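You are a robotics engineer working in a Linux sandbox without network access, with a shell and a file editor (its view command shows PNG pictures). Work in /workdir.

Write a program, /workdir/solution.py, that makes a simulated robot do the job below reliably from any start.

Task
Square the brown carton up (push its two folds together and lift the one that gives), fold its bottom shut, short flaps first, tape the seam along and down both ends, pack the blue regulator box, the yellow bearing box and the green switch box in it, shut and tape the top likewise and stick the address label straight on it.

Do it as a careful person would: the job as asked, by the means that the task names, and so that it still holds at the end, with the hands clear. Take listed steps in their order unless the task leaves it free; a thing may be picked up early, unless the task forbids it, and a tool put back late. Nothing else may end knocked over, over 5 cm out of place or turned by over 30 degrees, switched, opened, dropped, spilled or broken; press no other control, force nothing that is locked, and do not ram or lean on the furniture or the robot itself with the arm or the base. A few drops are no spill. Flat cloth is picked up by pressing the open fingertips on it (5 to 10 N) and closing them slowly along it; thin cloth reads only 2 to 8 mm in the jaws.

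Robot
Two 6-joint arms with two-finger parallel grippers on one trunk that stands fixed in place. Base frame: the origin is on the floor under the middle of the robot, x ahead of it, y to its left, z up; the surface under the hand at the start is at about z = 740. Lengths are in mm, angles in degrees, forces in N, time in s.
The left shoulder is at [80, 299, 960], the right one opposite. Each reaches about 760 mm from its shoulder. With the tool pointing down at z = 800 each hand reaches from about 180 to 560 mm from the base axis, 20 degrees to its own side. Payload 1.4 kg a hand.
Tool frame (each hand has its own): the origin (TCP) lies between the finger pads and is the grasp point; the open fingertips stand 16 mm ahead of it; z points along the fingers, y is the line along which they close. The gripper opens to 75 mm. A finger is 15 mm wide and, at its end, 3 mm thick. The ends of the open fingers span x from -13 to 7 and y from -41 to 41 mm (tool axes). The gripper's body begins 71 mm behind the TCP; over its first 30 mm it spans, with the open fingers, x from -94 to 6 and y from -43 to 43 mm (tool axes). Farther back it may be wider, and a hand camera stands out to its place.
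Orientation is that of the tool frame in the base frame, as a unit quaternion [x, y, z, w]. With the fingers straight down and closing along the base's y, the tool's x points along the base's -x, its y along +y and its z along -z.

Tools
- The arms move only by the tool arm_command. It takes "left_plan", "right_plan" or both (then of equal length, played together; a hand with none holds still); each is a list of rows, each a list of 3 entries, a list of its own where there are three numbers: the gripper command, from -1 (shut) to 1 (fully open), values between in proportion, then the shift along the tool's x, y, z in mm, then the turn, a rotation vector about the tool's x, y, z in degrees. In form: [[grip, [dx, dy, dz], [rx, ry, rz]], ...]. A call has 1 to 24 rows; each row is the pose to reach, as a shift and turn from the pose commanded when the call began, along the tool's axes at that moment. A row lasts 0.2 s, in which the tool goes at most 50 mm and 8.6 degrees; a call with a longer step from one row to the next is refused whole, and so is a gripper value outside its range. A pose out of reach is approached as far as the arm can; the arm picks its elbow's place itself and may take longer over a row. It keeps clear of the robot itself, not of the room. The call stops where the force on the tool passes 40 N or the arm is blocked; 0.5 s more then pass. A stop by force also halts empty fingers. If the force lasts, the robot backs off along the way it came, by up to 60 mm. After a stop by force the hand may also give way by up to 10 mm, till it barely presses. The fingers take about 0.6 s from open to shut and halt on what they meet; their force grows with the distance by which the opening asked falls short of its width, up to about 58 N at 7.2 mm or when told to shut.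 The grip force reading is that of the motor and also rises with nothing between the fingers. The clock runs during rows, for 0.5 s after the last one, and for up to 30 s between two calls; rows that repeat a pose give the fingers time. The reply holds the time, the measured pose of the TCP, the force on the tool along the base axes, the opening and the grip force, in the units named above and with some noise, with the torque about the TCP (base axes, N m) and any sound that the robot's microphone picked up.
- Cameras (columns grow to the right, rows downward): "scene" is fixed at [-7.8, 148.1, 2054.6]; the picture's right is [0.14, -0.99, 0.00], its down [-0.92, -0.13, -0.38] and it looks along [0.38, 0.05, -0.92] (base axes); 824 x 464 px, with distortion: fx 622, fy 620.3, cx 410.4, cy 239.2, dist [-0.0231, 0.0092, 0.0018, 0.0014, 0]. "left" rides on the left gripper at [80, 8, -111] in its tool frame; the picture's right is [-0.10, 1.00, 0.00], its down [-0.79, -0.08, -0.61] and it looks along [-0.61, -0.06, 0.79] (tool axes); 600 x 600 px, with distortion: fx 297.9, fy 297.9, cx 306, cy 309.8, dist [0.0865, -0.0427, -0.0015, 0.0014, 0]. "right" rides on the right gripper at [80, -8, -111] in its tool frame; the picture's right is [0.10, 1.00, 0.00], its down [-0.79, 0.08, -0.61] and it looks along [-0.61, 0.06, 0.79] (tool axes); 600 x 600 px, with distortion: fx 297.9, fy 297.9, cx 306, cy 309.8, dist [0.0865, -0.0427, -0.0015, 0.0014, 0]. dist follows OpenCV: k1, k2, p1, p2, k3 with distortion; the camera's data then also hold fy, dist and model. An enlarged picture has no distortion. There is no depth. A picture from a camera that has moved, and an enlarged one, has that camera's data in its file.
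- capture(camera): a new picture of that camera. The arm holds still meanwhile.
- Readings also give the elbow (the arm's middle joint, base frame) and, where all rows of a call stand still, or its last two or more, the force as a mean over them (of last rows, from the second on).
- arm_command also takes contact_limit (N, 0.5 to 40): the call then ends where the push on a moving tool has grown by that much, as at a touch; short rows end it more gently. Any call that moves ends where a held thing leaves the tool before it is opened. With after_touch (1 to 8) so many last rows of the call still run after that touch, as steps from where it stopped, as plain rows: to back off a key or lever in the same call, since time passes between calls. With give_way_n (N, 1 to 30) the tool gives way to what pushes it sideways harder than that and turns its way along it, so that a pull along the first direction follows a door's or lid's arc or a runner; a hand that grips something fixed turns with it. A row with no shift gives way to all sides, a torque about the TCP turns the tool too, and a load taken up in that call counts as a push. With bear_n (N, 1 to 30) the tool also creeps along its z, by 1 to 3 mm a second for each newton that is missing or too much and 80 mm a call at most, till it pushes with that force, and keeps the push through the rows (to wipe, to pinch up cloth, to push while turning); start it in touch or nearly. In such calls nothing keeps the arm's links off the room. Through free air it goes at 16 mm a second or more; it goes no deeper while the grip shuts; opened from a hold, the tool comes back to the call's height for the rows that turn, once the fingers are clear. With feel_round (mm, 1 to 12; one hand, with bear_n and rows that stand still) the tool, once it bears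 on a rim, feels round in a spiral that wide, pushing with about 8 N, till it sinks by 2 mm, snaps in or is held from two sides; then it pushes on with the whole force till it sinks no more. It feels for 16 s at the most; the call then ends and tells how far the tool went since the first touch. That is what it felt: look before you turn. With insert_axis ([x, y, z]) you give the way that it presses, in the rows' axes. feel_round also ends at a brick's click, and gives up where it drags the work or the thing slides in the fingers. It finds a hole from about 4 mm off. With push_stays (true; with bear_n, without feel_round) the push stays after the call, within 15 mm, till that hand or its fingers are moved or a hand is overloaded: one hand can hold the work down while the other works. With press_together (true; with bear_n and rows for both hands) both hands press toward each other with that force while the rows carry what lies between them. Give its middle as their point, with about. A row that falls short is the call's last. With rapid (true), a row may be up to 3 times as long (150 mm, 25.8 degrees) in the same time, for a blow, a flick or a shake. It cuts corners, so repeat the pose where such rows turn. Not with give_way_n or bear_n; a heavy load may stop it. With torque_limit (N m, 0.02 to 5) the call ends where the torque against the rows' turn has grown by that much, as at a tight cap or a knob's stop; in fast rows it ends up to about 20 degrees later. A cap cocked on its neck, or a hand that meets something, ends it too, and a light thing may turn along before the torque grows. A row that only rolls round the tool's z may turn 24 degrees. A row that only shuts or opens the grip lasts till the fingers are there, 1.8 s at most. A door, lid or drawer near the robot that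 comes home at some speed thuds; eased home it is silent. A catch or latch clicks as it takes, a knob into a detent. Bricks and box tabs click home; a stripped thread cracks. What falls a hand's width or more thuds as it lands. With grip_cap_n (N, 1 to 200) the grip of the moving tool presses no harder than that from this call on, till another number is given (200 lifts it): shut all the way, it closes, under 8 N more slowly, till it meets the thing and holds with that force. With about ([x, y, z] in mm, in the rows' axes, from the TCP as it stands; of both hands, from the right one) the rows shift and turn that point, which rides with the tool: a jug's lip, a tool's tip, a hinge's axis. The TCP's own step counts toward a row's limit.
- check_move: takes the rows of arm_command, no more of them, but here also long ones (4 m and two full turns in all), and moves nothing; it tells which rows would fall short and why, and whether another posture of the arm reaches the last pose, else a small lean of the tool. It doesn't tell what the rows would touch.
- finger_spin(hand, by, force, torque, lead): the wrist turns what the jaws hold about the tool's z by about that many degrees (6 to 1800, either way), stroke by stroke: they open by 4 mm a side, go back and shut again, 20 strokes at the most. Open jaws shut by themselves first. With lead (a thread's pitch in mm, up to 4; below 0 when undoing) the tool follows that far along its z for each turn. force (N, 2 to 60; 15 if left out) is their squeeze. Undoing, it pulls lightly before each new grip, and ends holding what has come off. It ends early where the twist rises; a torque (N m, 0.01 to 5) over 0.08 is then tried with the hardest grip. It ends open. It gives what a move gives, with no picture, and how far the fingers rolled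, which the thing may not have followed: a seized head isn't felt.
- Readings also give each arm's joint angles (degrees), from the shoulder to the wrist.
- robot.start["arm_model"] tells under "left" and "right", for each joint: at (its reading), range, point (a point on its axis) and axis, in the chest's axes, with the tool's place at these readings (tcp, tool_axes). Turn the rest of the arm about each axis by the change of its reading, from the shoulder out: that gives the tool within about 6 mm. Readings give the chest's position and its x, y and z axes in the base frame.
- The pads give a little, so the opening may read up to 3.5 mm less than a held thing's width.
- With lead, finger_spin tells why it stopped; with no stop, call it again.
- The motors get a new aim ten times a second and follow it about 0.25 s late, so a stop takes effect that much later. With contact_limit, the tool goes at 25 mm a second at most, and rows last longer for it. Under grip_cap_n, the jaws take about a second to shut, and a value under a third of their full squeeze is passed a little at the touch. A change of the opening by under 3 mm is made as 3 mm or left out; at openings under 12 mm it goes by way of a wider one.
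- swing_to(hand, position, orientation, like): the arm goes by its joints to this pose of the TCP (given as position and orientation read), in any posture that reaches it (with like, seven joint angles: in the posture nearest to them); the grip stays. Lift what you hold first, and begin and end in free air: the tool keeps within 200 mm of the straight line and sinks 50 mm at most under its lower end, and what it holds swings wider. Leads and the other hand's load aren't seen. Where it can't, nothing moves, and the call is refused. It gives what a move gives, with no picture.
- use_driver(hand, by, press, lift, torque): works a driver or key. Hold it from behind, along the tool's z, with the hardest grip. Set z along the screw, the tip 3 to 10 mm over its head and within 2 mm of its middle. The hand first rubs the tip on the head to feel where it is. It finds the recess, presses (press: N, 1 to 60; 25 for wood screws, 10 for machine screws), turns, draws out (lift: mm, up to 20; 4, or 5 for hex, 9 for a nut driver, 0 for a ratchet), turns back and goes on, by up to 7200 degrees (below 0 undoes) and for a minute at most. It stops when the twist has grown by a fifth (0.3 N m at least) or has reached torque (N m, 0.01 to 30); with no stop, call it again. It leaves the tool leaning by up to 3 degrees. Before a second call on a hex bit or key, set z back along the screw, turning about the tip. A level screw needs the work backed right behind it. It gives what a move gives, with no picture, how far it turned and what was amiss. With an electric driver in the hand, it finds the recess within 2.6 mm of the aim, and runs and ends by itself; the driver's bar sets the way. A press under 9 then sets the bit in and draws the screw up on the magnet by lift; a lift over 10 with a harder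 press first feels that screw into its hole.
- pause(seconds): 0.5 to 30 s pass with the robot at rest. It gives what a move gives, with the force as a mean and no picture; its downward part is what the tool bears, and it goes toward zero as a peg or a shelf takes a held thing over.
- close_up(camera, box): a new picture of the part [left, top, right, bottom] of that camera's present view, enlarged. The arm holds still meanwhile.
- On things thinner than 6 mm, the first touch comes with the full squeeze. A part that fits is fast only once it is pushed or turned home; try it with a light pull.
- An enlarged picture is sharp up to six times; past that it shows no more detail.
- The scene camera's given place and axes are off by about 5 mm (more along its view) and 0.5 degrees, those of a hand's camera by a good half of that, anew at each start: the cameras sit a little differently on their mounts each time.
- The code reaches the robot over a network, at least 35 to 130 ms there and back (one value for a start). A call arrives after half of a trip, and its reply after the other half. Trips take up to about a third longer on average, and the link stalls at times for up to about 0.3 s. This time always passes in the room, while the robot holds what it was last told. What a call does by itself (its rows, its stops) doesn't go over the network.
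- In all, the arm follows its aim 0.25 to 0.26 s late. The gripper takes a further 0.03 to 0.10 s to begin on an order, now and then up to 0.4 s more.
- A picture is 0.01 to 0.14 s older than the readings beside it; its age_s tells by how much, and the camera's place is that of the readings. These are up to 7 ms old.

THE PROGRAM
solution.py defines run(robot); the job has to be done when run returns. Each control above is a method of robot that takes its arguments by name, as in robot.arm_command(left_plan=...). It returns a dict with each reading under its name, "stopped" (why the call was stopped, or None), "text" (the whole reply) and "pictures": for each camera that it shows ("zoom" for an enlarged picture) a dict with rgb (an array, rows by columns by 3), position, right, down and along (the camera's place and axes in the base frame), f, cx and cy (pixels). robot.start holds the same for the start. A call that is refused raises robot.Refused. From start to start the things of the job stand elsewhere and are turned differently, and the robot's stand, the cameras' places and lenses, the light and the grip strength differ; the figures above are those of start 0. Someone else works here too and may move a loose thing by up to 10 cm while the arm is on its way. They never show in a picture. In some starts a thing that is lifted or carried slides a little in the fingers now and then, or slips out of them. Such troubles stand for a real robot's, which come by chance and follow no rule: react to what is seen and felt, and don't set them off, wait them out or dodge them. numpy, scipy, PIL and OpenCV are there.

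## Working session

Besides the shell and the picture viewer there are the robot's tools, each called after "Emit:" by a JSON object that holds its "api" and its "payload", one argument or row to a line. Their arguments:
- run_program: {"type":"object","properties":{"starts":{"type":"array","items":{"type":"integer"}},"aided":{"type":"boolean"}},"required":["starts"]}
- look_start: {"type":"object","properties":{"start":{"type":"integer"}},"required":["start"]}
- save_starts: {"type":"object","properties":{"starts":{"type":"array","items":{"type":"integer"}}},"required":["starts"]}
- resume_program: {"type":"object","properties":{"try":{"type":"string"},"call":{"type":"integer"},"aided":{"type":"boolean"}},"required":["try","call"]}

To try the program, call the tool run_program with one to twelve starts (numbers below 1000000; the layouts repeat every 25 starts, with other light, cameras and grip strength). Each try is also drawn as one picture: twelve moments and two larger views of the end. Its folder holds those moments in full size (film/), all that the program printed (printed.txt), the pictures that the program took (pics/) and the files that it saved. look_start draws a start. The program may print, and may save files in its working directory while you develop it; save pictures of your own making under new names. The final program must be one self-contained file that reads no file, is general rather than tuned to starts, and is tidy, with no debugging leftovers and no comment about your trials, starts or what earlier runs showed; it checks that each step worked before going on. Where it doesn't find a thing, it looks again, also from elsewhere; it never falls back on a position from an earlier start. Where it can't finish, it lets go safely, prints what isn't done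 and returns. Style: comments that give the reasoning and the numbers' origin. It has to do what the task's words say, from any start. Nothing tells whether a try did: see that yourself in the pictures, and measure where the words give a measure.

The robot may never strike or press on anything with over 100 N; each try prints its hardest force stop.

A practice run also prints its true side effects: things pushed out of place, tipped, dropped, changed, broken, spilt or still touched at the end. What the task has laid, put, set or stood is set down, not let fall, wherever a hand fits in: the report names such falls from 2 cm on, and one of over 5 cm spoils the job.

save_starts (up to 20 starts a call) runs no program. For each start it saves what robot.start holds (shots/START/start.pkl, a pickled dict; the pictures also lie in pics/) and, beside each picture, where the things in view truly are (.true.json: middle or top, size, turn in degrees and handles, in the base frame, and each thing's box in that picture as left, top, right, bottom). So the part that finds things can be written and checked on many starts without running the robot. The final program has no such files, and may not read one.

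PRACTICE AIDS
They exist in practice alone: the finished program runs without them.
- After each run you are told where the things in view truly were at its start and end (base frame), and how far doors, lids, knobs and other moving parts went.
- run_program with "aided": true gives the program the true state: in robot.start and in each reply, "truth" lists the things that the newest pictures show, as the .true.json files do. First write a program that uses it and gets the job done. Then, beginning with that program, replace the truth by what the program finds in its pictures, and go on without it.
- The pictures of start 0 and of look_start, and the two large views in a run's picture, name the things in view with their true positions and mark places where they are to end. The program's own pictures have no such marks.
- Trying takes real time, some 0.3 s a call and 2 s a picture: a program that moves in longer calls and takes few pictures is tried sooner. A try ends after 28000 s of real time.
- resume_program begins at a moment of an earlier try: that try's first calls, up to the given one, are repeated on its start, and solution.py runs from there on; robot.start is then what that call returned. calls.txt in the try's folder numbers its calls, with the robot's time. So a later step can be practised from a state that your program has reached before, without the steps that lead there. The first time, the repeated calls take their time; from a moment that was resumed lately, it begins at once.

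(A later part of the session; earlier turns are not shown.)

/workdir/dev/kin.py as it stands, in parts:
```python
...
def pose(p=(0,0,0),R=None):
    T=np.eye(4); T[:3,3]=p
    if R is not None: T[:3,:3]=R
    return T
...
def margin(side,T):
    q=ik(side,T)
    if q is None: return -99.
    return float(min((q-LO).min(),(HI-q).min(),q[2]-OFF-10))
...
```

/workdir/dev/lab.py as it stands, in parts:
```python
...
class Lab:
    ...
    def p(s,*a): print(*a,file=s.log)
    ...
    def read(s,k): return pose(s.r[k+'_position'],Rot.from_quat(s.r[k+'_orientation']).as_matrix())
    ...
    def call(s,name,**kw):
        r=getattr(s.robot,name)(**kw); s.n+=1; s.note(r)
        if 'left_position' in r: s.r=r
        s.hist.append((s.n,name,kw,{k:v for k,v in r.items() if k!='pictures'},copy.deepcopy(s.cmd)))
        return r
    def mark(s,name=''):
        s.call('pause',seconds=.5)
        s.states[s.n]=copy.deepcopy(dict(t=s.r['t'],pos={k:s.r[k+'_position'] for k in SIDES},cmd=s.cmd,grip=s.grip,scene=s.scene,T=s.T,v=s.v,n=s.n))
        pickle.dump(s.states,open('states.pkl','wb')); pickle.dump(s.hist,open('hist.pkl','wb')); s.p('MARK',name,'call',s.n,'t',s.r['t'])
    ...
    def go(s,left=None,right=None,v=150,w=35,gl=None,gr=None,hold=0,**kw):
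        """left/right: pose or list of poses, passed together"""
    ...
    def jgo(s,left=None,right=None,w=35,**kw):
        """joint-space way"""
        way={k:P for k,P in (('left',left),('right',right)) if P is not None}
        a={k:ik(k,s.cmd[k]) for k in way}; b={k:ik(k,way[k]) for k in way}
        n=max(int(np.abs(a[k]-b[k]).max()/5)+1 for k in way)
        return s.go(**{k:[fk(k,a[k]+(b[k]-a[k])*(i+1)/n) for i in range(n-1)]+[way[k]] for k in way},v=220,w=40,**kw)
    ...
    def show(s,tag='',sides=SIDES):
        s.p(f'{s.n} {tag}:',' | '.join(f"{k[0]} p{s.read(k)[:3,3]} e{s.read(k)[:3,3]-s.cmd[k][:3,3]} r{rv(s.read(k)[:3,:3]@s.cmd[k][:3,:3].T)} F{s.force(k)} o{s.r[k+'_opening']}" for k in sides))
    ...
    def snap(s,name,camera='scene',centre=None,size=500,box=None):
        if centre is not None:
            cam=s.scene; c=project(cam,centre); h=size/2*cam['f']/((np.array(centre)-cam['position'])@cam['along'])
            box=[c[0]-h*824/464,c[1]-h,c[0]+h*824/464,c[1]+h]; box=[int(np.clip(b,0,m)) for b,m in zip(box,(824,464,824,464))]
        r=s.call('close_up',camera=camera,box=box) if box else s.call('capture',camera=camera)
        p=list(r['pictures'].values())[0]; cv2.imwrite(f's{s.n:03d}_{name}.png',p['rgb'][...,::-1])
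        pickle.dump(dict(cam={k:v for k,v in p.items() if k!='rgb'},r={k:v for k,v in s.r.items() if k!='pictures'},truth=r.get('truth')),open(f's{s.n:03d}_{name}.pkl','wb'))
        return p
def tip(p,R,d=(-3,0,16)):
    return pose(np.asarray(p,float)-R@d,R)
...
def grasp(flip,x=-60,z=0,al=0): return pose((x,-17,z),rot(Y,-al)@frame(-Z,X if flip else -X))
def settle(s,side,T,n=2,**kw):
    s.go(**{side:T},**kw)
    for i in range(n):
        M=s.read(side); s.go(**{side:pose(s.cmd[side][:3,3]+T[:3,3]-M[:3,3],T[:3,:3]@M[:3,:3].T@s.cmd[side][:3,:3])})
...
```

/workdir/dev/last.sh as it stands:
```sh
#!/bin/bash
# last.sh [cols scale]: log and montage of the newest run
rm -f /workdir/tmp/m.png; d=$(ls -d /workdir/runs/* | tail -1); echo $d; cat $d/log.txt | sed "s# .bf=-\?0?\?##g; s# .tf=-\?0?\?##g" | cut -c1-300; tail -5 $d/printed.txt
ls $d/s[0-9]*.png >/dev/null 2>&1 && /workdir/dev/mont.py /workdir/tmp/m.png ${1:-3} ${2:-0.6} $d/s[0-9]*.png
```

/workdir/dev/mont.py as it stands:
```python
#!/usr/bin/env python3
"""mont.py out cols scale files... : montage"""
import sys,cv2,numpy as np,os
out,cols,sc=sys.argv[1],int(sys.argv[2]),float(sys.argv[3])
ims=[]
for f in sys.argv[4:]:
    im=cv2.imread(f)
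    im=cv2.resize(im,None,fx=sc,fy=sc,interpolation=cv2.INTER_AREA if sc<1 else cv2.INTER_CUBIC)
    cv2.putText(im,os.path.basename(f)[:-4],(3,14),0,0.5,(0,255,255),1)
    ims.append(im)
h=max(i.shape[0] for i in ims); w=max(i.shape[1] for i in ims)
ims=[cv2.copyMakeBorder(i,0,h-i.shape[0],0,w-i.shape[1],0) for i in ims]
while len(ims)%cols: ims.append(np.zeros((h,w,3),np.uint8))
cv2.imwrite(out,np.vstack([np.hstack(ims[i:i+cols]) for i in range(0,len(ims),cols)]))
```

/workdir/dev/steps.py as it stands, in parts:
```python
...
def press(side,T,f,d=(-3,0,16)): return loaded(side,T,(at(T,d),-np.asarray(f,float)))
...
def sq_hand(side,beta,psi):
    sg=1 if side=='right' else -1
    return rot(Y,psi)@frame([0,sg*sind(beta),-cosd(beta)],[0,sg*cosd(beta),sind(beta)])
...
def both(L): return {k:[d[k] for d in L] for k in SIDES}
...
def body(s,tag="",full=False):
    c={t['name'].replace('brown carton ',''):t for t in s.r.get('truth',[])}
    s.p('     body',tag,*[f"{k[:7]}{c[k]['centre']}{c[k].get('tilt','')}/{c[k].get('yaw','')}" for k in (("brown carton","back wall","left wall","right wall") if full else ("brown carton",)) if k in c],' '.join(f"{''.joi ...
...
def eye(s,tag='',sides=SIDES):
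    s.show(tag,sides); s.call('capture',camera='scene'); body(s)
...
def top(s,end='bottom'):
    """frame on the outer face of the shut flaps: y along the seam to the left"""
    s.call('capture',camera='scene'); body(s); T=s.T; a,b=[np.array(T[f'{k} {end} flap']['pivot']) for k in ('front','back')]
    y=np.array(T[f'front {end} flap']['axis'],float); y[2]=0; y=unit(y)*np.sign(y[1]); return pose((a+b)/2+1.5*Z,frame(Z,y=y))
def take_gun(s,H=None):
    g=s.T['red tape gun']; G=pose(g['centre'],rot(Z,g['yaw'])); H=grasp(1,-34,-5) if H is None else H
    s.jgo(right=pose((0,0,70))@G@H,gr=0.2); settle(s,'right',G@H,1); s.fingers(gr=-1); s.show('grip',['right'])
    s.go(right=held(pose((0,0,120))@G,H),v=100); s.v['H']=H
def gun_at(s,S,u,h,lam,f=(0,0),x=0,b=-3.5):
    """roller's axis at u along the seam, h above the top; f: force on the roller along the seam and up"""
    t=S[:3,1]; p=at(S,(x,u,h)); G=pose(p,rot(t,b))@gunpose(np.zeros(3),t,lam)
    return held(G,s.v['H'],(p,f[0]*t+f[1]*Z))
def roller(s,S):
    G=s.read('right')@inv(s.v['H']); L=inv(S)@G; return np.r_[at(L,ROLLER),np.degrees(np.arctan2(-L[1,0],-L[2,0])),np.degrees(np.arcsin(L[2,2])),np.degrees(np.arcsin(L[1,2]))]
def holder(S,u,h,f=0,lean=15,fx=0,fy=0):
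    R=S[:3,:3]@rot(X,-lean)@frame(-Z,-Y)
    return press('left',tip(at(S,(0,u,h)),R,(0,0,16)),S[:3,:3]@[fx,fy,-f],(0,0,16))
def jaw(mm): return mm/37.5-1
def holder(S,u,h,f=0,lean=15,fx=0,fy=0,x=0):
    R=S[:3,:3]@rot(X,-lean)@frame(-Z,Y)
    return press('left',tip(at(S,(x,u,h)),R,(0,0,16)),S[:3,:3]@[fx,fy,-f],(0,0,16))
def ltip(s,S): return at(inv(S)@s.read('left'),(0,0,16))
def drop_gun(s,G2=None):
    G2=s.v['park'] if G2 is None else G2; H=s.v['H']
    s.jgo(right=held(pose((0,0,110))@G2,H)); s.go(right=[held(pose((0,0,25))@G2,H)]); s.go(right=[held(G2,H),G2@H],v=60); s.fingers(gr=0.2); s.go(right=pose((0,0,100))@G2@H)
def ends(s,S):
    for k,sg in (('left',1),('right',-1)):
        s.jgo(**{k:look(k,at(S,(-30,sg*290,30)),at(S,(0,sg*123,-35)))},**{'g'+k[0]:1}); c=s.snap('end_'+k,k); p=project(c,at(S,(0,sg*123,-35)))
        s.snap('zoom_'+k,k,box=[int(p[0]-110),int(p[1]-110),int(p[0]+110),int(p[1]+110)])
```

Emit:
{"api": "resume_program", "payload": {
  "try": "041_start0",
  "call": 181,
  "aided": true
}}

```text
start 0: the program ran to its end; ended at 346 s after 28 calls; force stops 0; side effects: tape gun is still touched; picture: runs/044_start0/film.png
truly, at the start (base frame, mm): blue regulator box middle [582.0, 418.0, 760.0], turned 102.0 degrees; brown carton inside top [410.0, 175.0, 828.0], turned -90.0 degrees; yellow bearing box middle [358.0, 490.0, 755.0], turned -133.0 degrees; green switch box middle [677.0, 339.0, 757.0], turned 87.0 degrees; address label middle [690.0, -60.0, 815.0], turned -90.0 degrees; brown carton back bottom flap middle [361.0, 5.0, 752.0], turned to 0.0 degrees (shut 90.0, open 0.0); brown carton back wall middle [455.0, 5.0, 752.0], turned to 178.0 degrees (shut 90.0, open 0.0); brown carton left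 bottom flap middle [365.0, 210.0, 749.0], turned to 0.0 degrees (shut 90.0, open 0.0); brown carton front bottom flap middle [361.0, 175.0, 742.0], turned to 0.0 degrees (shut 90.0, open 0.0); brown carton left wall middle [455.0, 210.0, 749.0], turned to 2.0 degrees (shut 90.0, open 0.0); brown carton back top flap middle [549.0, 5.0, 752.0], turned to 0.0 degrees (shut 90.0, open 0.0); red tape gun middle [499.0, -246.0, 769.0], turned 10.0 degrees; brown carton left top flap middle [545.0, 210.0, 749.0], turned to 0.0 degrees (shut 90.0, open 0.0); brown carton front top flap middle [549.0, 175.0, 742.0], turned to 0.0 degrees (shut 90.0, open 0.0)
truly, at the end (base frame, mm): brown carton middle [297.0, 27.0, 876.0], turned -79.0 degrees; blue regulator box middle [582.0, 418.0, 760.0], turned 102.0 degrees; brown carton inside top [382.0, 43.0, 921.0], turned -79.0 degrees; yellow bearing box middle [358.0, 490.0, 755.0], turned -133.0 degrees; green switch box middle [677.0, 339.0, 757.0], turned 87.0 degrees; address label middle [690.0, -60.0, 815.0], turned -90.0 degrees; brown carton left wall middle [360.0, 162.0, 876.0], turned to 89.5 degrees (shut 90.0, open 0.0); red tape gun middle [431.0, -256.0, 1154.0], turned 144.0 degrees; brown carton left bottom flap middle [368.0, 120.0, 923.0], turned to 90.1 degrees (shut 90.0, open 0.0); brown carton left top flap middle [360.0, 162.0, 786.0], turned to -0.0 degrees (shut 90.0, open 0.0); brown carton front bottom flap middle [339.0, 35.0, 927.0], turned to 90.3 degrees (shut 90.0, open 0.0); brown carton back bottom flap middle [425.0, 50.0, 927.0], turned to 90.1 degrees (shut 90.0, open 0.0); brown carton back wall middle [468.0, 58.0, 876.0], turned to 90.5 degrees (shut 90.0, open 0.0); brown carton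 front top flap middle [296.0, 27.0, 783.0], turned to -0.1 degrees (shut 90.0, open 0.0); brown carton back top flap middle [463.0, 57.0, 783.0], turned to 5.7 degrees (shut 90.0, open 0.0); brown carton right bottom flap middle [397.0, -35.0, 923.0], turned to 90.2 degrees (shut 90.0, open 0.0)
truly, parts that move: brown carton back bottom flap turns from 90 (shut) to 0 (open) degrees: 0 at the start, 0 to 90.3 on the way, 90.1 at the end; brown carton back wall turns from 90 (shut) to 0 (open) degrees: 178 at the start, 90.5 to 178 on the way, 90.5 at the end; brown carton left bottom flap turns from 90 (shut) to 0 (open) degrees: 0 at the start, 0 to 90.3 on the way, 90.1 at the end; brown carton front bottom flap turns from 90 (shut) to 0 (open) degrees: 0 at the start, 0 to 90.3 on the way, 90.3 at the end; brown carton left wall turns from 90 (shut) to 0 (open) degrees: 2 at the start, 2 to 89.5 on the way, 89.5 at the end; brown carton back top flap turns from 90 (shut) to 0 (open) degrees: 0 at the start, 0 to 5.7 on the way, 5.7 at the end; brown carton left top flap turns from 90 (shut) to 0 (open) degrees: 0 at the start, 0 to 0 on the way, -0 at the end; brown carton front top flap turns from 90 (shut) to 0 (open) degrees: 0 at the start, -7.8 to 0.4 on the way, -0.1 at the end
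```

```bash
cd /workdir; dev/last.sh 2 0.8
```

```text
/workdir/runs/044_start0
resumed from /workdir/runs/041_start0/states.pkl 181
     body  brown c[311.0, 28.0, 876.0]91/-79.0 bbf=90 fbf=90 lbf=90 rbf=90 ftf=-8 bw=90 lw=90 rw=90
183 press: r p[ 395.1  -13.1 1127.2] e[-5.4  2.3 14.1] r[ 5.1 -1.7  1.1] F[-1.  -2.8  1.4] o21.7
      roller [ -5.1 -34.8   9.9   3.9  -3.7  -1. ]
   !! 184 heard: rip
     body  brown c[300.0, 26.0, 876.0]90/-79.0 bbf=90 fbf=90 lbf=90 rbf=90 ftf=-1 bw=90 lw=90 rw=90
   !! 188 heard: rip, rip, rip, rip
   !! 189 heard: rip
189 end: r p[ 338.9  241.5 1093. ] e[-2.8 -3.5  0.2] r[-2.2 -0.4  0.2] F[ -1.9 -13.   -2.9] o21.7
      roller [-1.7 90.1 12.  47.1 -4.1 -0.1]
MARK end call 190 t 314.8
   margin right -99 [ 334.7  284.2 1081.5] None
   !! 191 right hand out of reach, approached as far as the arm can: row 8 (row 8: the arm is stretched; short by 3.0 mm and 0.0 degrees)
191 edge: r p[ 330.8  282.8 1078. ] e[-3.8 -1.8 -3.3] r[-2.5 -0.4  0.2] F[-1.2 -5.1 -0.5] o21.7
      roller [ -3.8 113.3  13.3  54.6  -3.4  -0.4]
   margin right -99 [ 334.   287.5 1077.2] None
   !! 192 right hand out of reach, approached as far as the arm can: row 2 (row 2: the arm is stretched; short by 6.0 mm and 0.0 degrees) / heard: rip
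192 down: r p[ 330.2  283.6 1077.6] e[-4.1 -2.7 -1.2] r[-2.7 -0.6  0.3] F[ 0.5 -0.9  1.1] o21.7
      roller [ -3.8 113.6  13.4  54.8  -3.5  -0.4]
   margin right -99 [ 334.1  287.3 1073.2] None
193 down: r p[ 323.5  296.  1056.4] e[-8.3 -2.9 50.9] r[-7.9 -3.3  2. ] F[-0.5 -2.9 10.7] o22.0
      roller [  0.2 114.6   6.3  60.5  -5.   -2.7]
     body  brown c[298.0, 25.0, 876.0]90/-79.0 bbf=90 fbf=90 lbf=90 bw=90 lw=90
MARK down call 195 t 322.5
   margin right -99 [ 332.8  295.4 1010.2] None
196 cut: r p[ 328.2  277.2 1067.5] e[-11.6   6.2  24. ] r[-8.1 -3.   3.2] F[0.2 1.2 7.1] o22.0
      roller [  1.6 104.5   7.1  56.3  -5.4  -2.3]
197 cut: r p[ 332.6  253.  1087.9] e[-10.2   2.1  33.4] r[-5.5 -2.9  2.8] F[1.3 8.7 8.3] o22.0
      roller [  2.2 104.2   6.3  46.6  -5.8  -1.6]
198 cut: r p[ 338.3  224.1 1104.9] e[-8.4 -2.4 40.6] r[-3.3 -3.4  1.7] F[ 0.4  5.2 10.3] o22.0
      roller [  4.7 104.2   5.6  36.3  -6.9  -0.3]
199 cut: r p[ 343.2  197.6 1120. ] e[-7.8 -3.6 49. ] r[ 2.3 -3.5  1.3] F[0.3 2.6 9.7] o22.0
      roller [  9.4 121.3   5.9  22.4  -8.2   0.7]
   margin right -99 [ 336.7  259.2 1176.5] None
   !! 200 heard: snap
201 off: r p[ 400.2  -88.9 1202.9] e[ -1.1   4.8 -34.6] r[-4.5  4.6  0.3] F[ 1.7  3.3 -3.4] o21.7
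      roller [  0.6 -95.4  87.   -0.6  -4.9  -0.5]
     body  brown c[297.0, 27.0, 876.0]90/-79.0 bbf=90 fbf=90 lbf=90 rbf=90 bw=90 lw=90 rw=90
     body  brown c[297.0, 27.0, 876.0]90/-79.0 bbf=90 fbf=90 rbf=90 bw=90 lw=90 rw=90
MARK taped call 209 t 346.0
```

View /workdir/tmp/m.png

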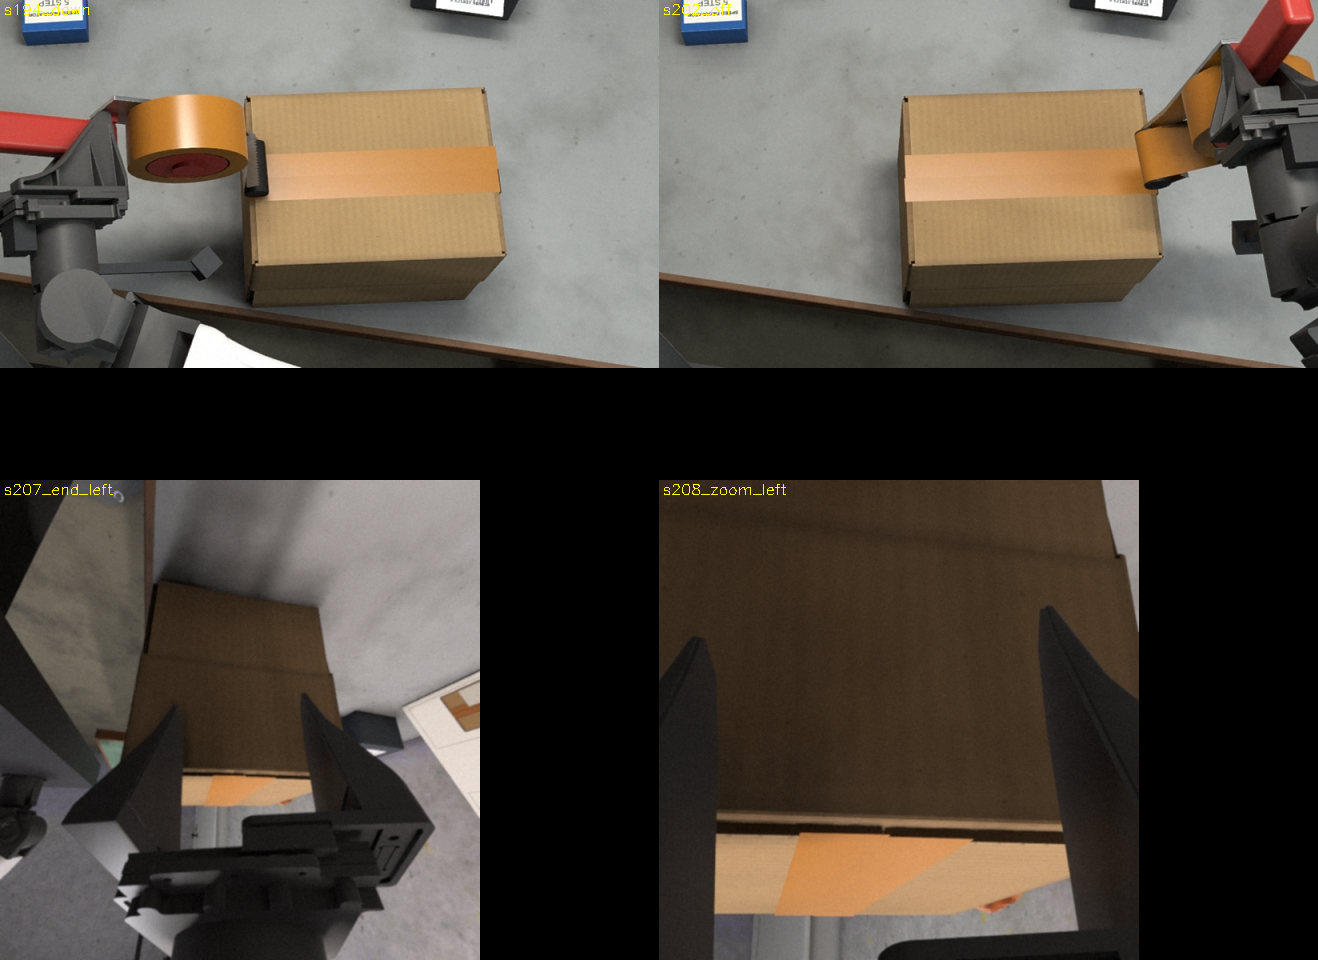

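```bash
cd /workdir; cat > dev/t_reach.py <<'EOF'
from steps import *
class O: pass
s=O(); 
import sys
for al in (0,-15,15):
  s.v={'H':pose((-5,0,0))@grasp(1,-34,-5,al)}
  P=[(-165,-55,-15),(-135,-62,-15),(-135,0,-15),(-100,12,0),(0,12,20),(100,12,45),(138,10,50),(138,-68,50),(138,-68,25),(175,-68,25),(175,50,25)]
  for z in (928,842):
    print('al',al,'z',z)
    for yaw in (-10,0,10,20,30):
        row=[]
        for x in (380,420,460):
            for y in (-110,-70,-30,10):
                S=pose((x,y,z),rot(Z,yaw)); m=[margin('right',gun_at(s,S,*a)) for a in P]; row.append(f'{min(m):4.0f}/{np.argmin(m):<2d}')
            row.append('|')
        print(f'{yaw:4d}',*row)
EOF
cd dev; python3 t_reach.py; python3 - <<'EOF'
import pickle,numpy as np
d=pickle.load(open('/workdir/shots/0/start.pkl','rb')); print(d['text'][:3000])
EOF
```

```text
al 0 z 928
 -10    5/1     5/1   -99/6   -99/5  |    8/1   -99/6   -99/6   -99/5  |   14/1   -99/6   -99/5   -99/5  |
   0    8/1     8/1     9/1   -99/6  |   14/1    13/1     3/6   -99/6  |   21/1    20/1   -99/6   -99/5  |
  10   15/1    14/1    14/1    15/1  |   22/1    21/1    21/1    13/6  |   24/1    24/1    24/1    -7/6  |
  20   20/7    22/1    22/1    22/1  |   22/7    24/1    24/1    24/1  |   24/7    24/1    24/1    24/1  |
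  30   16/7    20/7    24/1    24/1  |   17/7    21/7    24/1    24/1  |   18/7    22/7    26/1    26/1  |
al 0 z 842
 -10  -17/1   -20/1   -99/6   -99/6  |  -18/1   -17/1   -99/6   -99/5  |  -14/1   -99/6   -99/6   -99/5  |
   0  -17/1   -18/1   -17/1   -99/6  |  -14/1   -14/1   -14/1   -99/6  |   -9/1   -10/1    -9/1   -99/6  |
  10  -13/1   -14/1   -14/1   -13/1  |   -9/1    -9/1   -10/1    -9/1  |   -4/1    -5/1    -5/1    -4/1  |
  20   -8/1    -9/1    -9/1    -9/1  |   -3/1    -4/1    -4/1    -4/1  |    2/1     1/1     0/1     1/1  |
  30   -3/7    -3/1    -3/1    -3/1  |   -2/7     2/1     1/1     2/1  |   -0/7     6/7     6/1     7/1  |
al -15 z 928
 -10  -12/8    -9/8   -29/1   -99/6  |  -11/1   -16/1   -99/6   -99/6  |  -15/1   -17/1   -99/6   -99/5  |
   0  -10/8    -8/1   -13/1   -20/1  |  -13/1   -14/1   -15/1   -18/1  |  -13/1   -14/1   -14/1   -99/6  |
  10  -15/1   -14/1   -13/1   -15/1  |  -14/1   -14/1   -13/1   -13/1  |  -12/1   -11/1   -11/1   -11/1  |
  20  -17/1   -15/1   -14/1   -13/1  |  -13/1   -12/1   -12/1   -11/1  |   -9/1    -9/1    -8/1    -8/1  |
  30  -16/1   -14/1   -13/1   -11/1  |  -11/1   -10/1    -9/1    -8/1  |   -7/1    -6/1    -5/1    -4/1  |
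al -15 z 842
 -10 -121/0  -121/0  -107/0   -99/6  |  -81/1   -81/0   -99/7   -99/6  |  -61/1   -60/1   -99/6   -99/5  |
   0  -82/1   -84/1   -80/0   -74/0  |  -62/1   -62/1   -60/1   -57/1  |  -48/1   -49/1   -48/1   -99/6  |
  10  -61/1   -62/1   -61/1   -58/1  |  -48/1   -49/1   -48/1   -46/1  |  -38/1   -39/1   -39/1   -37/1  |
  20  -48/1   -49/1   -48/1   -46/1  |  -39/1   -39/1   -38/1   -37/1  |  -30/1   -31/1   -30/1   -29/1  |
  30  -40/1   -39/1   -38/1   -37/1  |  -33/8   -31/1   -30/1   -29/1  |  -29/8   -24/1   -23/1   -22/1  |
al 15 z 928
 -10  -99/5   -99/5   -99/5   -99/5  |  -99/5   -99/5   -99/5   -99/5  |  -99/5   -99/5   -99/5   -99/5  |
   0    3/6   -99/6   -99/5   -99/5  |    7/6   -99/6   -99/5   -99/5  |  -99/6   -99/6   -99/5   -99/5  |
  10    9/6     8/6   -99/6   -99/5  |   13/7    12/6   -99/6   -99/5  |   18/6    16/7   -99/6   -99/5  |
  20   14/6    13/6    13/6     5/6  |   19/7    18/7    17/7     1/10 |   24/6    23/6    21/6   -99/6  |
  30   20/7    19/7    19/7    19/6  |   25/7    25/7    24/6    23/7  |   31/7    30/6    29/7    28/7  |
al 15 z 842
 -10  -99/6   -99/5   -99/5   -99/5  |  -99/6   -99/5   -99/5   -99/5  |  -99/6   -99/5   -99/5   -99/5  |
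   0    3/6   -99/6   -99/6   -99/5  |    7/6   -99/6   -99/6   -99/5  |   11/6   -99/6   -99/5   -99/5  |
  10    9/6     8/6     7/6   -99/6  |   13/6    12/6    11/6   -99/6  |   18/7    16/6     4/6   -99/6  |
  20   14/7    13/6    13/7    12/6  |   19/7    18/6    17/6    16/7  |   24/7    23/6    21/6    20/7  |
  30   20/7    19/6    19/7    19/6  |   25/6    25/6    24/7    23/7  |   31/7    30/6    29/7    28/7  |
t: 0.0
left_position: [268.9, 287.9, 1023.8]
left_orientation: [0.0, 1.0, -0.002, -0.002]
left_ft_force: [-0.4, -0.5, 0.7]
left_moment: [-0.03, -0.02, -0.03]
left_opening: 75.0
left_finger_force: 0.1
left_joint angles: [2.6, -3.3, 0.0, 97.8, 85.6, 89.8, 2.6]
left_elbow: [65.0, 299.8, 1224.0]
right_position: [272.8, -18.8, 959.2]
right_orientation: [-0.002, 1.0, 0.001, 0.003]
right_ft_force: [-0.5, -1.3, 0.0]
right_moment: [0.02, -0.01, 0.0]
right_opening: 75.0
right_finger_force: 0.0
right_joint angles: [47.7, 24.0, 0.0, 80.1, 75.7, 90.2, 47.5]
right_elbow: [146.0, -206.0, 1201.1]
chest position: [0.1, -0.0, 960.0]
chest axes: [[1.0, 0.0004, 0.0], [-0.0004, 1.0, 0.0], [0.0, 0.0, 1.0]]
```

```bash
cd /workdir
cat >> dev/steps.py <<'EOF'
def clamp(K,gap,f,psi=0,beta=55,dz=0):
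    """K: frame on the axis between the two closed tips, y to the left"""
    out={}
    for k,sg in (('left',-1),('right',1)):
        T=pose((0,0,dz))@K@tip((0,-sg*(123.5+gap),0),sq_hand(k,beta,psi),(7,0,16))
        out[k]=press(k,T,K[:3,1]*sg*f,(7,0,16))
    return out
def slide(s,K,K2):
    s.jgo(**clamp(K,35,0,dz=90),gl=-1,gr=-1); s.go(**clamp(K,25,0)); s.go(**both([clamp(K,0,0),clamp(K,0,3.5)]),v=50); s.show('clamped')
    s.go(**clamp(K2,0,3.5),v=80,w=20); s.show('slid'); s.go(**clamp(K2,25,0),v=80); s.go(**clamp(K2,35,0,dz=110))
def hold_shut(s,S):
    s.jgo(left=holder(S,80,90),gl=1); settle(s,'left',holder(S,80,65,x=4),1); s.go(left=holder(S,80,45,x=4),v=60); eye(s,'on',['left']); s.p(ltip(s,S))
    for h,f,o in ((30,4,70),(20,10,55),(8,16,36),(0,18,30)): s.go(left=holder(S,80,h,f,x=3),gl=jaw(o),v=60)
    eye(s,'shut',['left']); s.p(ltip(s,S))
def gun_true(s):
    s.call('capture',camera='scene'); g=s.T['red tape gun']; G=s.read('right')@inv(s.v['H']); d=np.array(g['centre'])-G[:3,3]; s.p('gun true-read',d); return d
EOF
cat > solution.py <<'EOF'
import sys; sys.path.insert(0,'/workdir/dev')
from steps import *
def run(robot):
    s=Lab(robot); S=top(s); D=pose((0,0,-50))
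    slide(s,S@D,pose((430,-60,S[2,3]),rot(Z,20))@D); s.go(right=pose((400,-300,1000),FWD)); S=top(s); s.p(S); s.mark('slid')
    hold_shut(s,S); take_gun(s,grasp(1,-34,-5,10)); S=top(s)
    def step(tag,L,v=40,pic=False):
        s.go(right=[gun_at(s,S,*a) for a in L],v=v); s.show(tag,['right']); s.p('      roller',roller(s,S))
        if pic: s.snap(tag,centre=at(S,(0,40,-20)),size=360); body(s)
    s.jgo(right=gun_at(s,S,-175,20,-15)); d=gun_true(s); s.v['H']=pose(-(s.read('right')@inv(s.v['H']))[:3,:3].T@d)@s.v['H']; gun_true(s)
    s.mark('ready')
    step('near',[(-160,-65,-15)],80)
    step('touch',[(-135,-65,-15),(-134,-65,-15,(-2,0))],30)
    step('up',[(-134,-10,-15,(-2,0))],40)
    step('over',[(-133,4,-10,(-1,1)),(-123,11,-5,(0,3)),(-105,11,0,(0,5)),(-30,11,5,(0,5))],40)
    s.go(left=[holder(S,80,0,0),holder(S,100,50,0)],v=50)
    s.jgo(left=pose((250,500,1000),rot(Z,40)@FWD)); S=top(s)
    step('end',[(20,11,25,(0,5)),(90,11,48,(0,5))],50)
    s.mark('end')
    step('edge',[(120,11,52,(0,4)),(137,6,52,(0,1))],30)
    step('down',[(137,-10,52,(1,0)),(135,-35,52,(2,0))],30)
    step('down',[(135,-65,52,(2,0))],30,True)
    s.mark('down')
    for lam in (45,38,30,22): step('cut',[(135,-65,lam,(2,0))],30)
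    step('off',[(190,-55,20),(190,60,20),(-100,80,0)],100,True)
    S=top(s); drop_gun(s); ends(s,S); s.mark('taped')
EOF
```

```text
(no output)
```

Emit:
{"api": "resume_program", "payload": {
  "try": "038_start0",
  "call": 141,
  "aided": true
}}

```text
start 0: the program ran to its end; ended at 371 s after 69 calls; force stops 4, the hardest at 49 N; side effects: none; picture: runs/045_start0/film.png
truly, at the start (base frame, mm): blue regulator box middle [582.0, 418.0, 760.0], turned 102.0 degrees; brown carton inside top [410.0, 175.0, 828.0], turned -90.0 degrees; yellow bearing box middle [358.0, 490.0, 755.0], turned -133.0 degrees; green switch box middle [677.0, 339.0, 757.0], turned 87.0 degrees; address label middle [690.0, -60.0, 815.0], turned -90.0 degrees; brown carton back bottom flap middle [361.0, 5.0, 752.0], turned to 0.0 degrees (shut 90.0, open 0.0); brown carton back wall middle [455.0, 5.0, 752.0], turned to 178.0 degrees (shut 90.0, open 0.0); brown carton left bottom flap middle [365.0, 210.0, 749.0], turned to 0.0 degrees (shut 90.0, open 0.0); brown carton front bottom flap middle [361.0, 175.0, 742.0], turned to 0.0 degrees (shut 90.0, open 0.0); brown carton left wall middle [455.0, 210.0, 749.0], turned to 2.0 degrees (shut 90.0, open 0.0); brown carton back top flap middle [549.0, 5.0, 752.0], turned to 0.0 degrees (shut 90.0, open 0.0); red tape gun middle [499.0, -246.0, 769.0], turned 10.0 degrees; brown carton left top flap middle [545.0, 210.0, 749.0], turned to 0.0 degrees (shut 90.0, open 0.0); brown carton front top flap middle [549.0, 175.0, 742.0], turned to 0.0 degrees (shut 90.0, open 0.0)
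truly, at the end (base frame, mm): brown carton middle [265.0, -263.0, 863.0], turned -132.0 degrees; blue regulator box middle [582.0, 418.0, 760.0], turned 102.0 degrees; brown carton inside top [356.0, -229.0, 860.0], turned -132.0 degrees; yellow bearing box middle [358.0, 490.0, 755.0], turned -133.0 degrees; green switch box middle [677.0, 339.0, 757.0], turned 87.0 degrees; address label middle [690.0, -60.0, 815.0], turned -90.0 degrees; brown carton back bottom flap middle [454.0, -194.0, 863.0], turned to -5.2 degrees (shut 90.0, open 0.0); brown carton left top flap middle [260.0, -134.0, 984.0], turned to 1.2 degrees (shut 90.0, open 0.0); brown carton left bottom flap middle [363.0, -228.0, 942.0], turned to 86.9 degrees (shut 90.0, open 0.0); brown carton front top flap middle [196.0, -199.0, 863.0], turned to 1.3 degrees (shut 90.0, open 0.0); brown carton left wall middle [326.0, -195.0, 985.0], turned to 92.1 degrees (shut 90.0, open 0.0); brown carton back top flap middle [313.0, -70.0, 864.0], turned to -1.2 degrees (shut 90.0, open 0.0); red tape gun middle [494.0, -266.0, 789.0], turned 173.0 degrees; brown carton back wall middle [382.0, -134.0, 864.0], turned to 87.9 degrees (shut 90.0, open 0.0); brown carton front bottom flap middle [345.0, -292.0, 862.0], turned to 48.7 degrees (shut 90.0, open 0.0); brown carton right bottom flap middle [347.0, -226.0, 784.0], turned to 103.7 degrees (shut 90.0, open 0.0)
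truly, parts that move: brown carton back bottom flap turns from 90 (shut) to 0 (open) degrees: 0 at the start, -5.2 to 63.3 on the way, -5.2 at the end; brown carton back wall turns from 90 (shut) to 0 (open) degrees: 178 at the start, 87.9 to 178 on the way, 87.9 at the end; brown carton left bottom flap turns from 90 (shut) to 0 (open) degrees: 0 at the start, 0 to 95.4 on the way, 86.9 at the end; brown carton front bottom flap turns from 90 (shut) to 0 (open) degrees: 0 at the start, 0 to 90.4 on the way, 48.7 at the end; brown carton left wall turns from 90 (shut) to 0 (open) degrees: 2 at the start, 2 to 92.1 on the way, 92.1 at the end; brown carton back top flap turns from 90 (shut) to 0 (open) degrees: 0 at the start, -1.2 to 1.3 on the way, -1.2 at the end; brown carton left top flap turns from 90 (shut) to 0 (open) degrees: 0 at the start, 0 to 1.3 on the way, 1.2 at the end; brown carton front top flap turns from 90 (shut) to 0 (open) degrees: 0 at the start, 0 to 2.2 on the way, 1.3 at the end
```

```bash
cd /workdir; dev/last.sh 3 0.7
```

```text
/workdir/runs/045_start0
resumed from /workdir/runs/038_start0/states.pkl 141
     body  brown c[289.0, 22.0, 876.0]90/-79.0 bbf=43 fbf=47 lbf=89 rbf=87 bw=90 lw=90 rw=90
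145 clamped: l p[338.2 179.4 881.5] e[-8.6  7.8 -4.2] r[ 2.   2.3 -0.8] F[ 1.4  2.4 -0.8] o0.0 | r p[395.6 -95.3 880.8] e[-1.8 -2.  -4.4] r[-0.9 -0.1  0.4] F[ 4.6 -0.5 -1.5] o0.0
   margin left -24 [383.6  66.3 889.9] [ 16.5  17.  144.6 -23.5  47.7 141.7]
   margin right -9 [ 474.5 -182.8  885. ] [-4.2 69.2 46.3 97.3 41.2 50.5]
   !! 146 left hand out of reach, approached as far as the arm can: row 5 (row 5: joint 6 at its end (1 is at the shoulder); short by 16.0 mm and 1.0 degrees)
146 slid: l p[356.7 129.5 884.1] e[-4.4 -1.3 -3.2] r[ 1.3  2.4 -0.2] F[ 0.4  2.6 -0.2] o0.0 | r p[ 444.1 -145.4  889. ] e[0.4 1.6 3.9] r[ 0.4 -0.8  0.6] F[-8.2  2.   0.7] o0.0
   margin left -19 [373.4  95.6 881.9] [ 11.5  14.8 147.5 -19.   45.7 136.9]
   margin right -17 [ 486.6 -215.6  881.9] [ -7.9  76.2  32.3 105.3  43.6  47.2]
   !! 147 left hand out of reach, approached as far as the arm can: row 1 (row 1: joint 6 at its end (1 is at the shoulder); short by 6.0 mm and 1.0 degrees)
   margin left -17 [369.9 105.  991.9] [  9.7  -6.7 136.5  14.9  44.6 134.8]
   margin right -99 [ 482.2 -211.7  970.5] None
   !! 148 left hand out of reach, approached as far as the arm can: row 1 (row 1: joint 6 at its end (1 is at the shoulder); short by 16.0 mm and 1.0 degrees)
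   margin right -2 [ 446.9 -197.4  924.8] [-3.4 52.5 59.1 90.4 52.7 45. ]
   !! 149 right hand out of reach, approached as far as the arm can: row 1 (row 1: joint 4 at its end (1 is at the shoulder); short by 13.0 mm and 7.0 degrees)
     body  brown c[298.0, -26.0, 876.0]90/-77.0 bbf=43 fbf=47 lbf=89 rbf=87 ftf=1 bw=90 lw=90 rw=90
[[  1.   -0.2   0.  383. ]
 [  0.2   1.    0.   -7.5]
 [ -0.    0.    1.  928.5]
 [  0.    0.    0.    1. ]]
MARK slid call 151 t 259.9
156 on: l p[367.8  71.2 993.4] e[-0.7 -4.3  4.4] r[ 1.5  1.6 -0.3] F[-1.8  3.  -1.1] o75.0
     body  brown c[275.0, -125.0, 876.0]90/-60.0 bbf=41 fbf=47 lbf=88 rbf=87 bw=91 lw=89 rw=89
[ 2.1 76.5 49.3]
161 shut: l p[341.9  90.3 913.4] e[-3.5 -2.1 12.4] r[ 1.3  1.6 -0.2] F[-0.4  1.4  3.8] o30.1
     body  brown c[275.0, -126.0, 876.0]90/-60.0 bbf=62 fbf=47 lbf=88 rbf=89 ftf=1 bw=91 lw=89 rw=89
[-20.8 102.9 -30.9]
167 grip: r p[ 418.7 -435.1  764.5] e[1.9 7.  3.1] r[ 0.5 -0.9 -0. ] F[-2.3  1.5  2.4] o22.0
     body  brown c[274.0, -125.0, 876.0]90/-60.0 bbf=62 fbf=47 lbf=88 rbf=89 ftf=1 bw=91 lw=89 rw=89
gun true-read [ -6.5  -0.8 -13.3]
gun true-read [0. 0. 0.]
MARK ready call 173 t 294.3
174 near: r p[ 472.1 -291.5 1044.1] e[ -4.1   0.2 -23.9] r[ 1.6  5.3 -1. ] F[-0.7 -1.  -0.6] o21.7
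      roller [   4.5 -162.9  -59.4  -14.3   -4.5    0.4]
175 touch: r p[ 462.7 -271.5 1042.1] e[  6.5 -13.2 -18.6] r[-1.6  2.1 -3.9] F[ 5.7 -3.6 -4.2] o21.7
      roller [   6.7 -140.6  -61.3  -14.4   -4.3    1. ]
176 up: r p[ 461.6 -271.7 1088.1] e[  7.4 -13.8 -29.2] r[-1.5  3.3 -4.1] F[ 1.7 -2.  -6.9] o21.7
      roller [   3.2 -138.6  -14.6  -14.9   -3.4    1.2]
177 over: r p[ 395.5 -164.3 1134.2] e[ 22.3 -39.6   7.8] r[ -6.2  -4.1 -10.4] F[ 6.4 -6.1  0.9] o22.0
      roller [  -2.4 -104.9   14.4   13.9   -3.7    9.9]
     body  brown c[262.0, -159.0, 876.0]90/-33.0 bbf=42 fbf=40 lbf=89 rbf=94 bw=89 lw=91 rw=91
182 end: r p[ 124.1   49.5 1154.3] e[-7.  18.1 61.4] r[ 8.6 -3.3  6.3] F[4.6 4.3 8.5] o21.7
      roller [ 51.2 121.4  68.6  44.  -13.5  -5.8]
MARK end call 183 t 322.6
   !! 184 right hand out of reach, approached as far as the arm can: row 5 (row 5: the arm would meet the robot's body; short by 7.0 mm and 1.0 degrees)
184 edge: r p[ 110.    59.  1151.8] e[0. 0. 0.] r[0. 0. 0.] F[ 3.9  2.2 11.7] o21.7
      roller [ 47.  131.9  69.6  46.2 -12.9  -4.4]
   !! 185 right hand out of reach, approached as far as the arm can: row 1 (row 1: the arm would meet the robot's body; short by 5.0 mm and 1.0 degrees)
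185 down: r p[ 109.9   59.  1151.6] e[-0.1  0.  -0.2] r[0. 0. 0.] F[ 3.3  1.2 11.4] o21.7
      roller [ 46.9 132.   69.4  46.2 -12.9  -4.4]
   !! 186 right hand out of reach, approached as far as the arm can: row 1 (row 1: the arm would meet the robot's body; short by 6.0 mm and 1.0 degrees)
186 down: r p[ 109.9   59.  1151.4] e[-0.   0.   0.2] r[ 0.   0.1 -0. ] F[ 4.8  2.1 11. ] o21.7
      roller [ 46.7 132.1  69.1  46.1 -12.9  -4.4]
     body  brown c[208.0, -80.0, 969.0]105/5.0 bbf=34 fbf=73 lbf=89 rbf=97 bw=92 lw=88 rw=88
MARK down call 188 t 327.2
   !! 189 right hand out of reach, approached as far as the arm can: row 1 (row 1: the arm would meet the robot's body; short by 5.0 mm and 1.0 degrees)
189 cut: r p[ 110.1   59.2 1150.6] e[ 0.2  0.3 -0. ] r[-0.2 -0.1  0. ] F[ 4.3  3.3 10.8] o22.0
      roller [ 46.5 131.2  68.8  46.4 -12.7  -4.4]
   !! 190 right hand out of reach, approached as far as the arm can: row 1 (row 1: the arm would meet the robot's body; short by 4.0 mm and 0.0 degrees)
190 cut: r p[ 109.8   58.7 1150.5] e[-0.1 -0.2 -0.1] r[-0.2 -0.1  0. ] F[ 3.3  2.5 11.9] o22.0
      roller [ 45.9 131.2  68.7  46.4 -12.7  -4.4]
191 cut: r p[ 130.    34.1 1145.8] e[-17.3  15.1  85.5] r[11.3 -5.4  6.4] F[ 7.4 11.3 27.7] o24.2
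      roller [ 52.9 146.4  43.3  31.3 -18.   -3.4]
192 cut: r p[ 155.9    8.  1155.4] e[-13.1   2.1  82.2] r[13.2 -7.   4.1] F[ 7.7 10.3 19.1] o24.2
      roller [ 55.8 136.6  48.3  23.4 -21.7  -1. ]
194 off: r p[ 400.3 -185.3 1151.3] e[-16.6 -29.7 -77.7] r[-7.  11.2 -5.7] F[-3.1  2.4 -5.2] o21.7
      roller [ -57.6 -102.7   34.6    0.8    4.5    4.5]
     body  brown c[290.0, -227.0, 936.0]106/-29.0 bbf=33 fbf=68 lbf=90 rbf=98 bw=92 lw=88 rw=88
     body  brown c[290.0, -227.0, 936.0]106/-29.0 bbf=33 fbf=68 lbf=90 rbf=98 bw=92 lw=88 rw=88
   !! 197 stopped in row 15 (right hand): the force on the tool passed its limit at 47 N (the readings are from after the stop); the commanded pose is now the measured one
   !! 198 stopped in row 7 (right hand): the force on the tool passed its limit at 49 N (the readings are from after the stop); the commanded pose is now the measured one
   !! 199 stopped in row 13 (right hand): the force on the tool passed its limit at 43 N (the readings are from after the stop); the commanded pose is now the measured one
   !! 201 stopped in row 9 (right hand): the force on the tool passed its limit at 45 N (the readings are from after the stop); the commanded pose is now the measured one
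   margin right -16 [ 479.  -222.4  942.6] [-11.4  48.9  71.5 101.4  30.9 133.8]
   !! 207 right hand out of reach, approached as far as the arm can: row 12 (row 12: joint 4 at its end (1 is at the shoulder); short by 4.0 mm and 3.0 degrees)
MARK taped call 210 t 370.7
```

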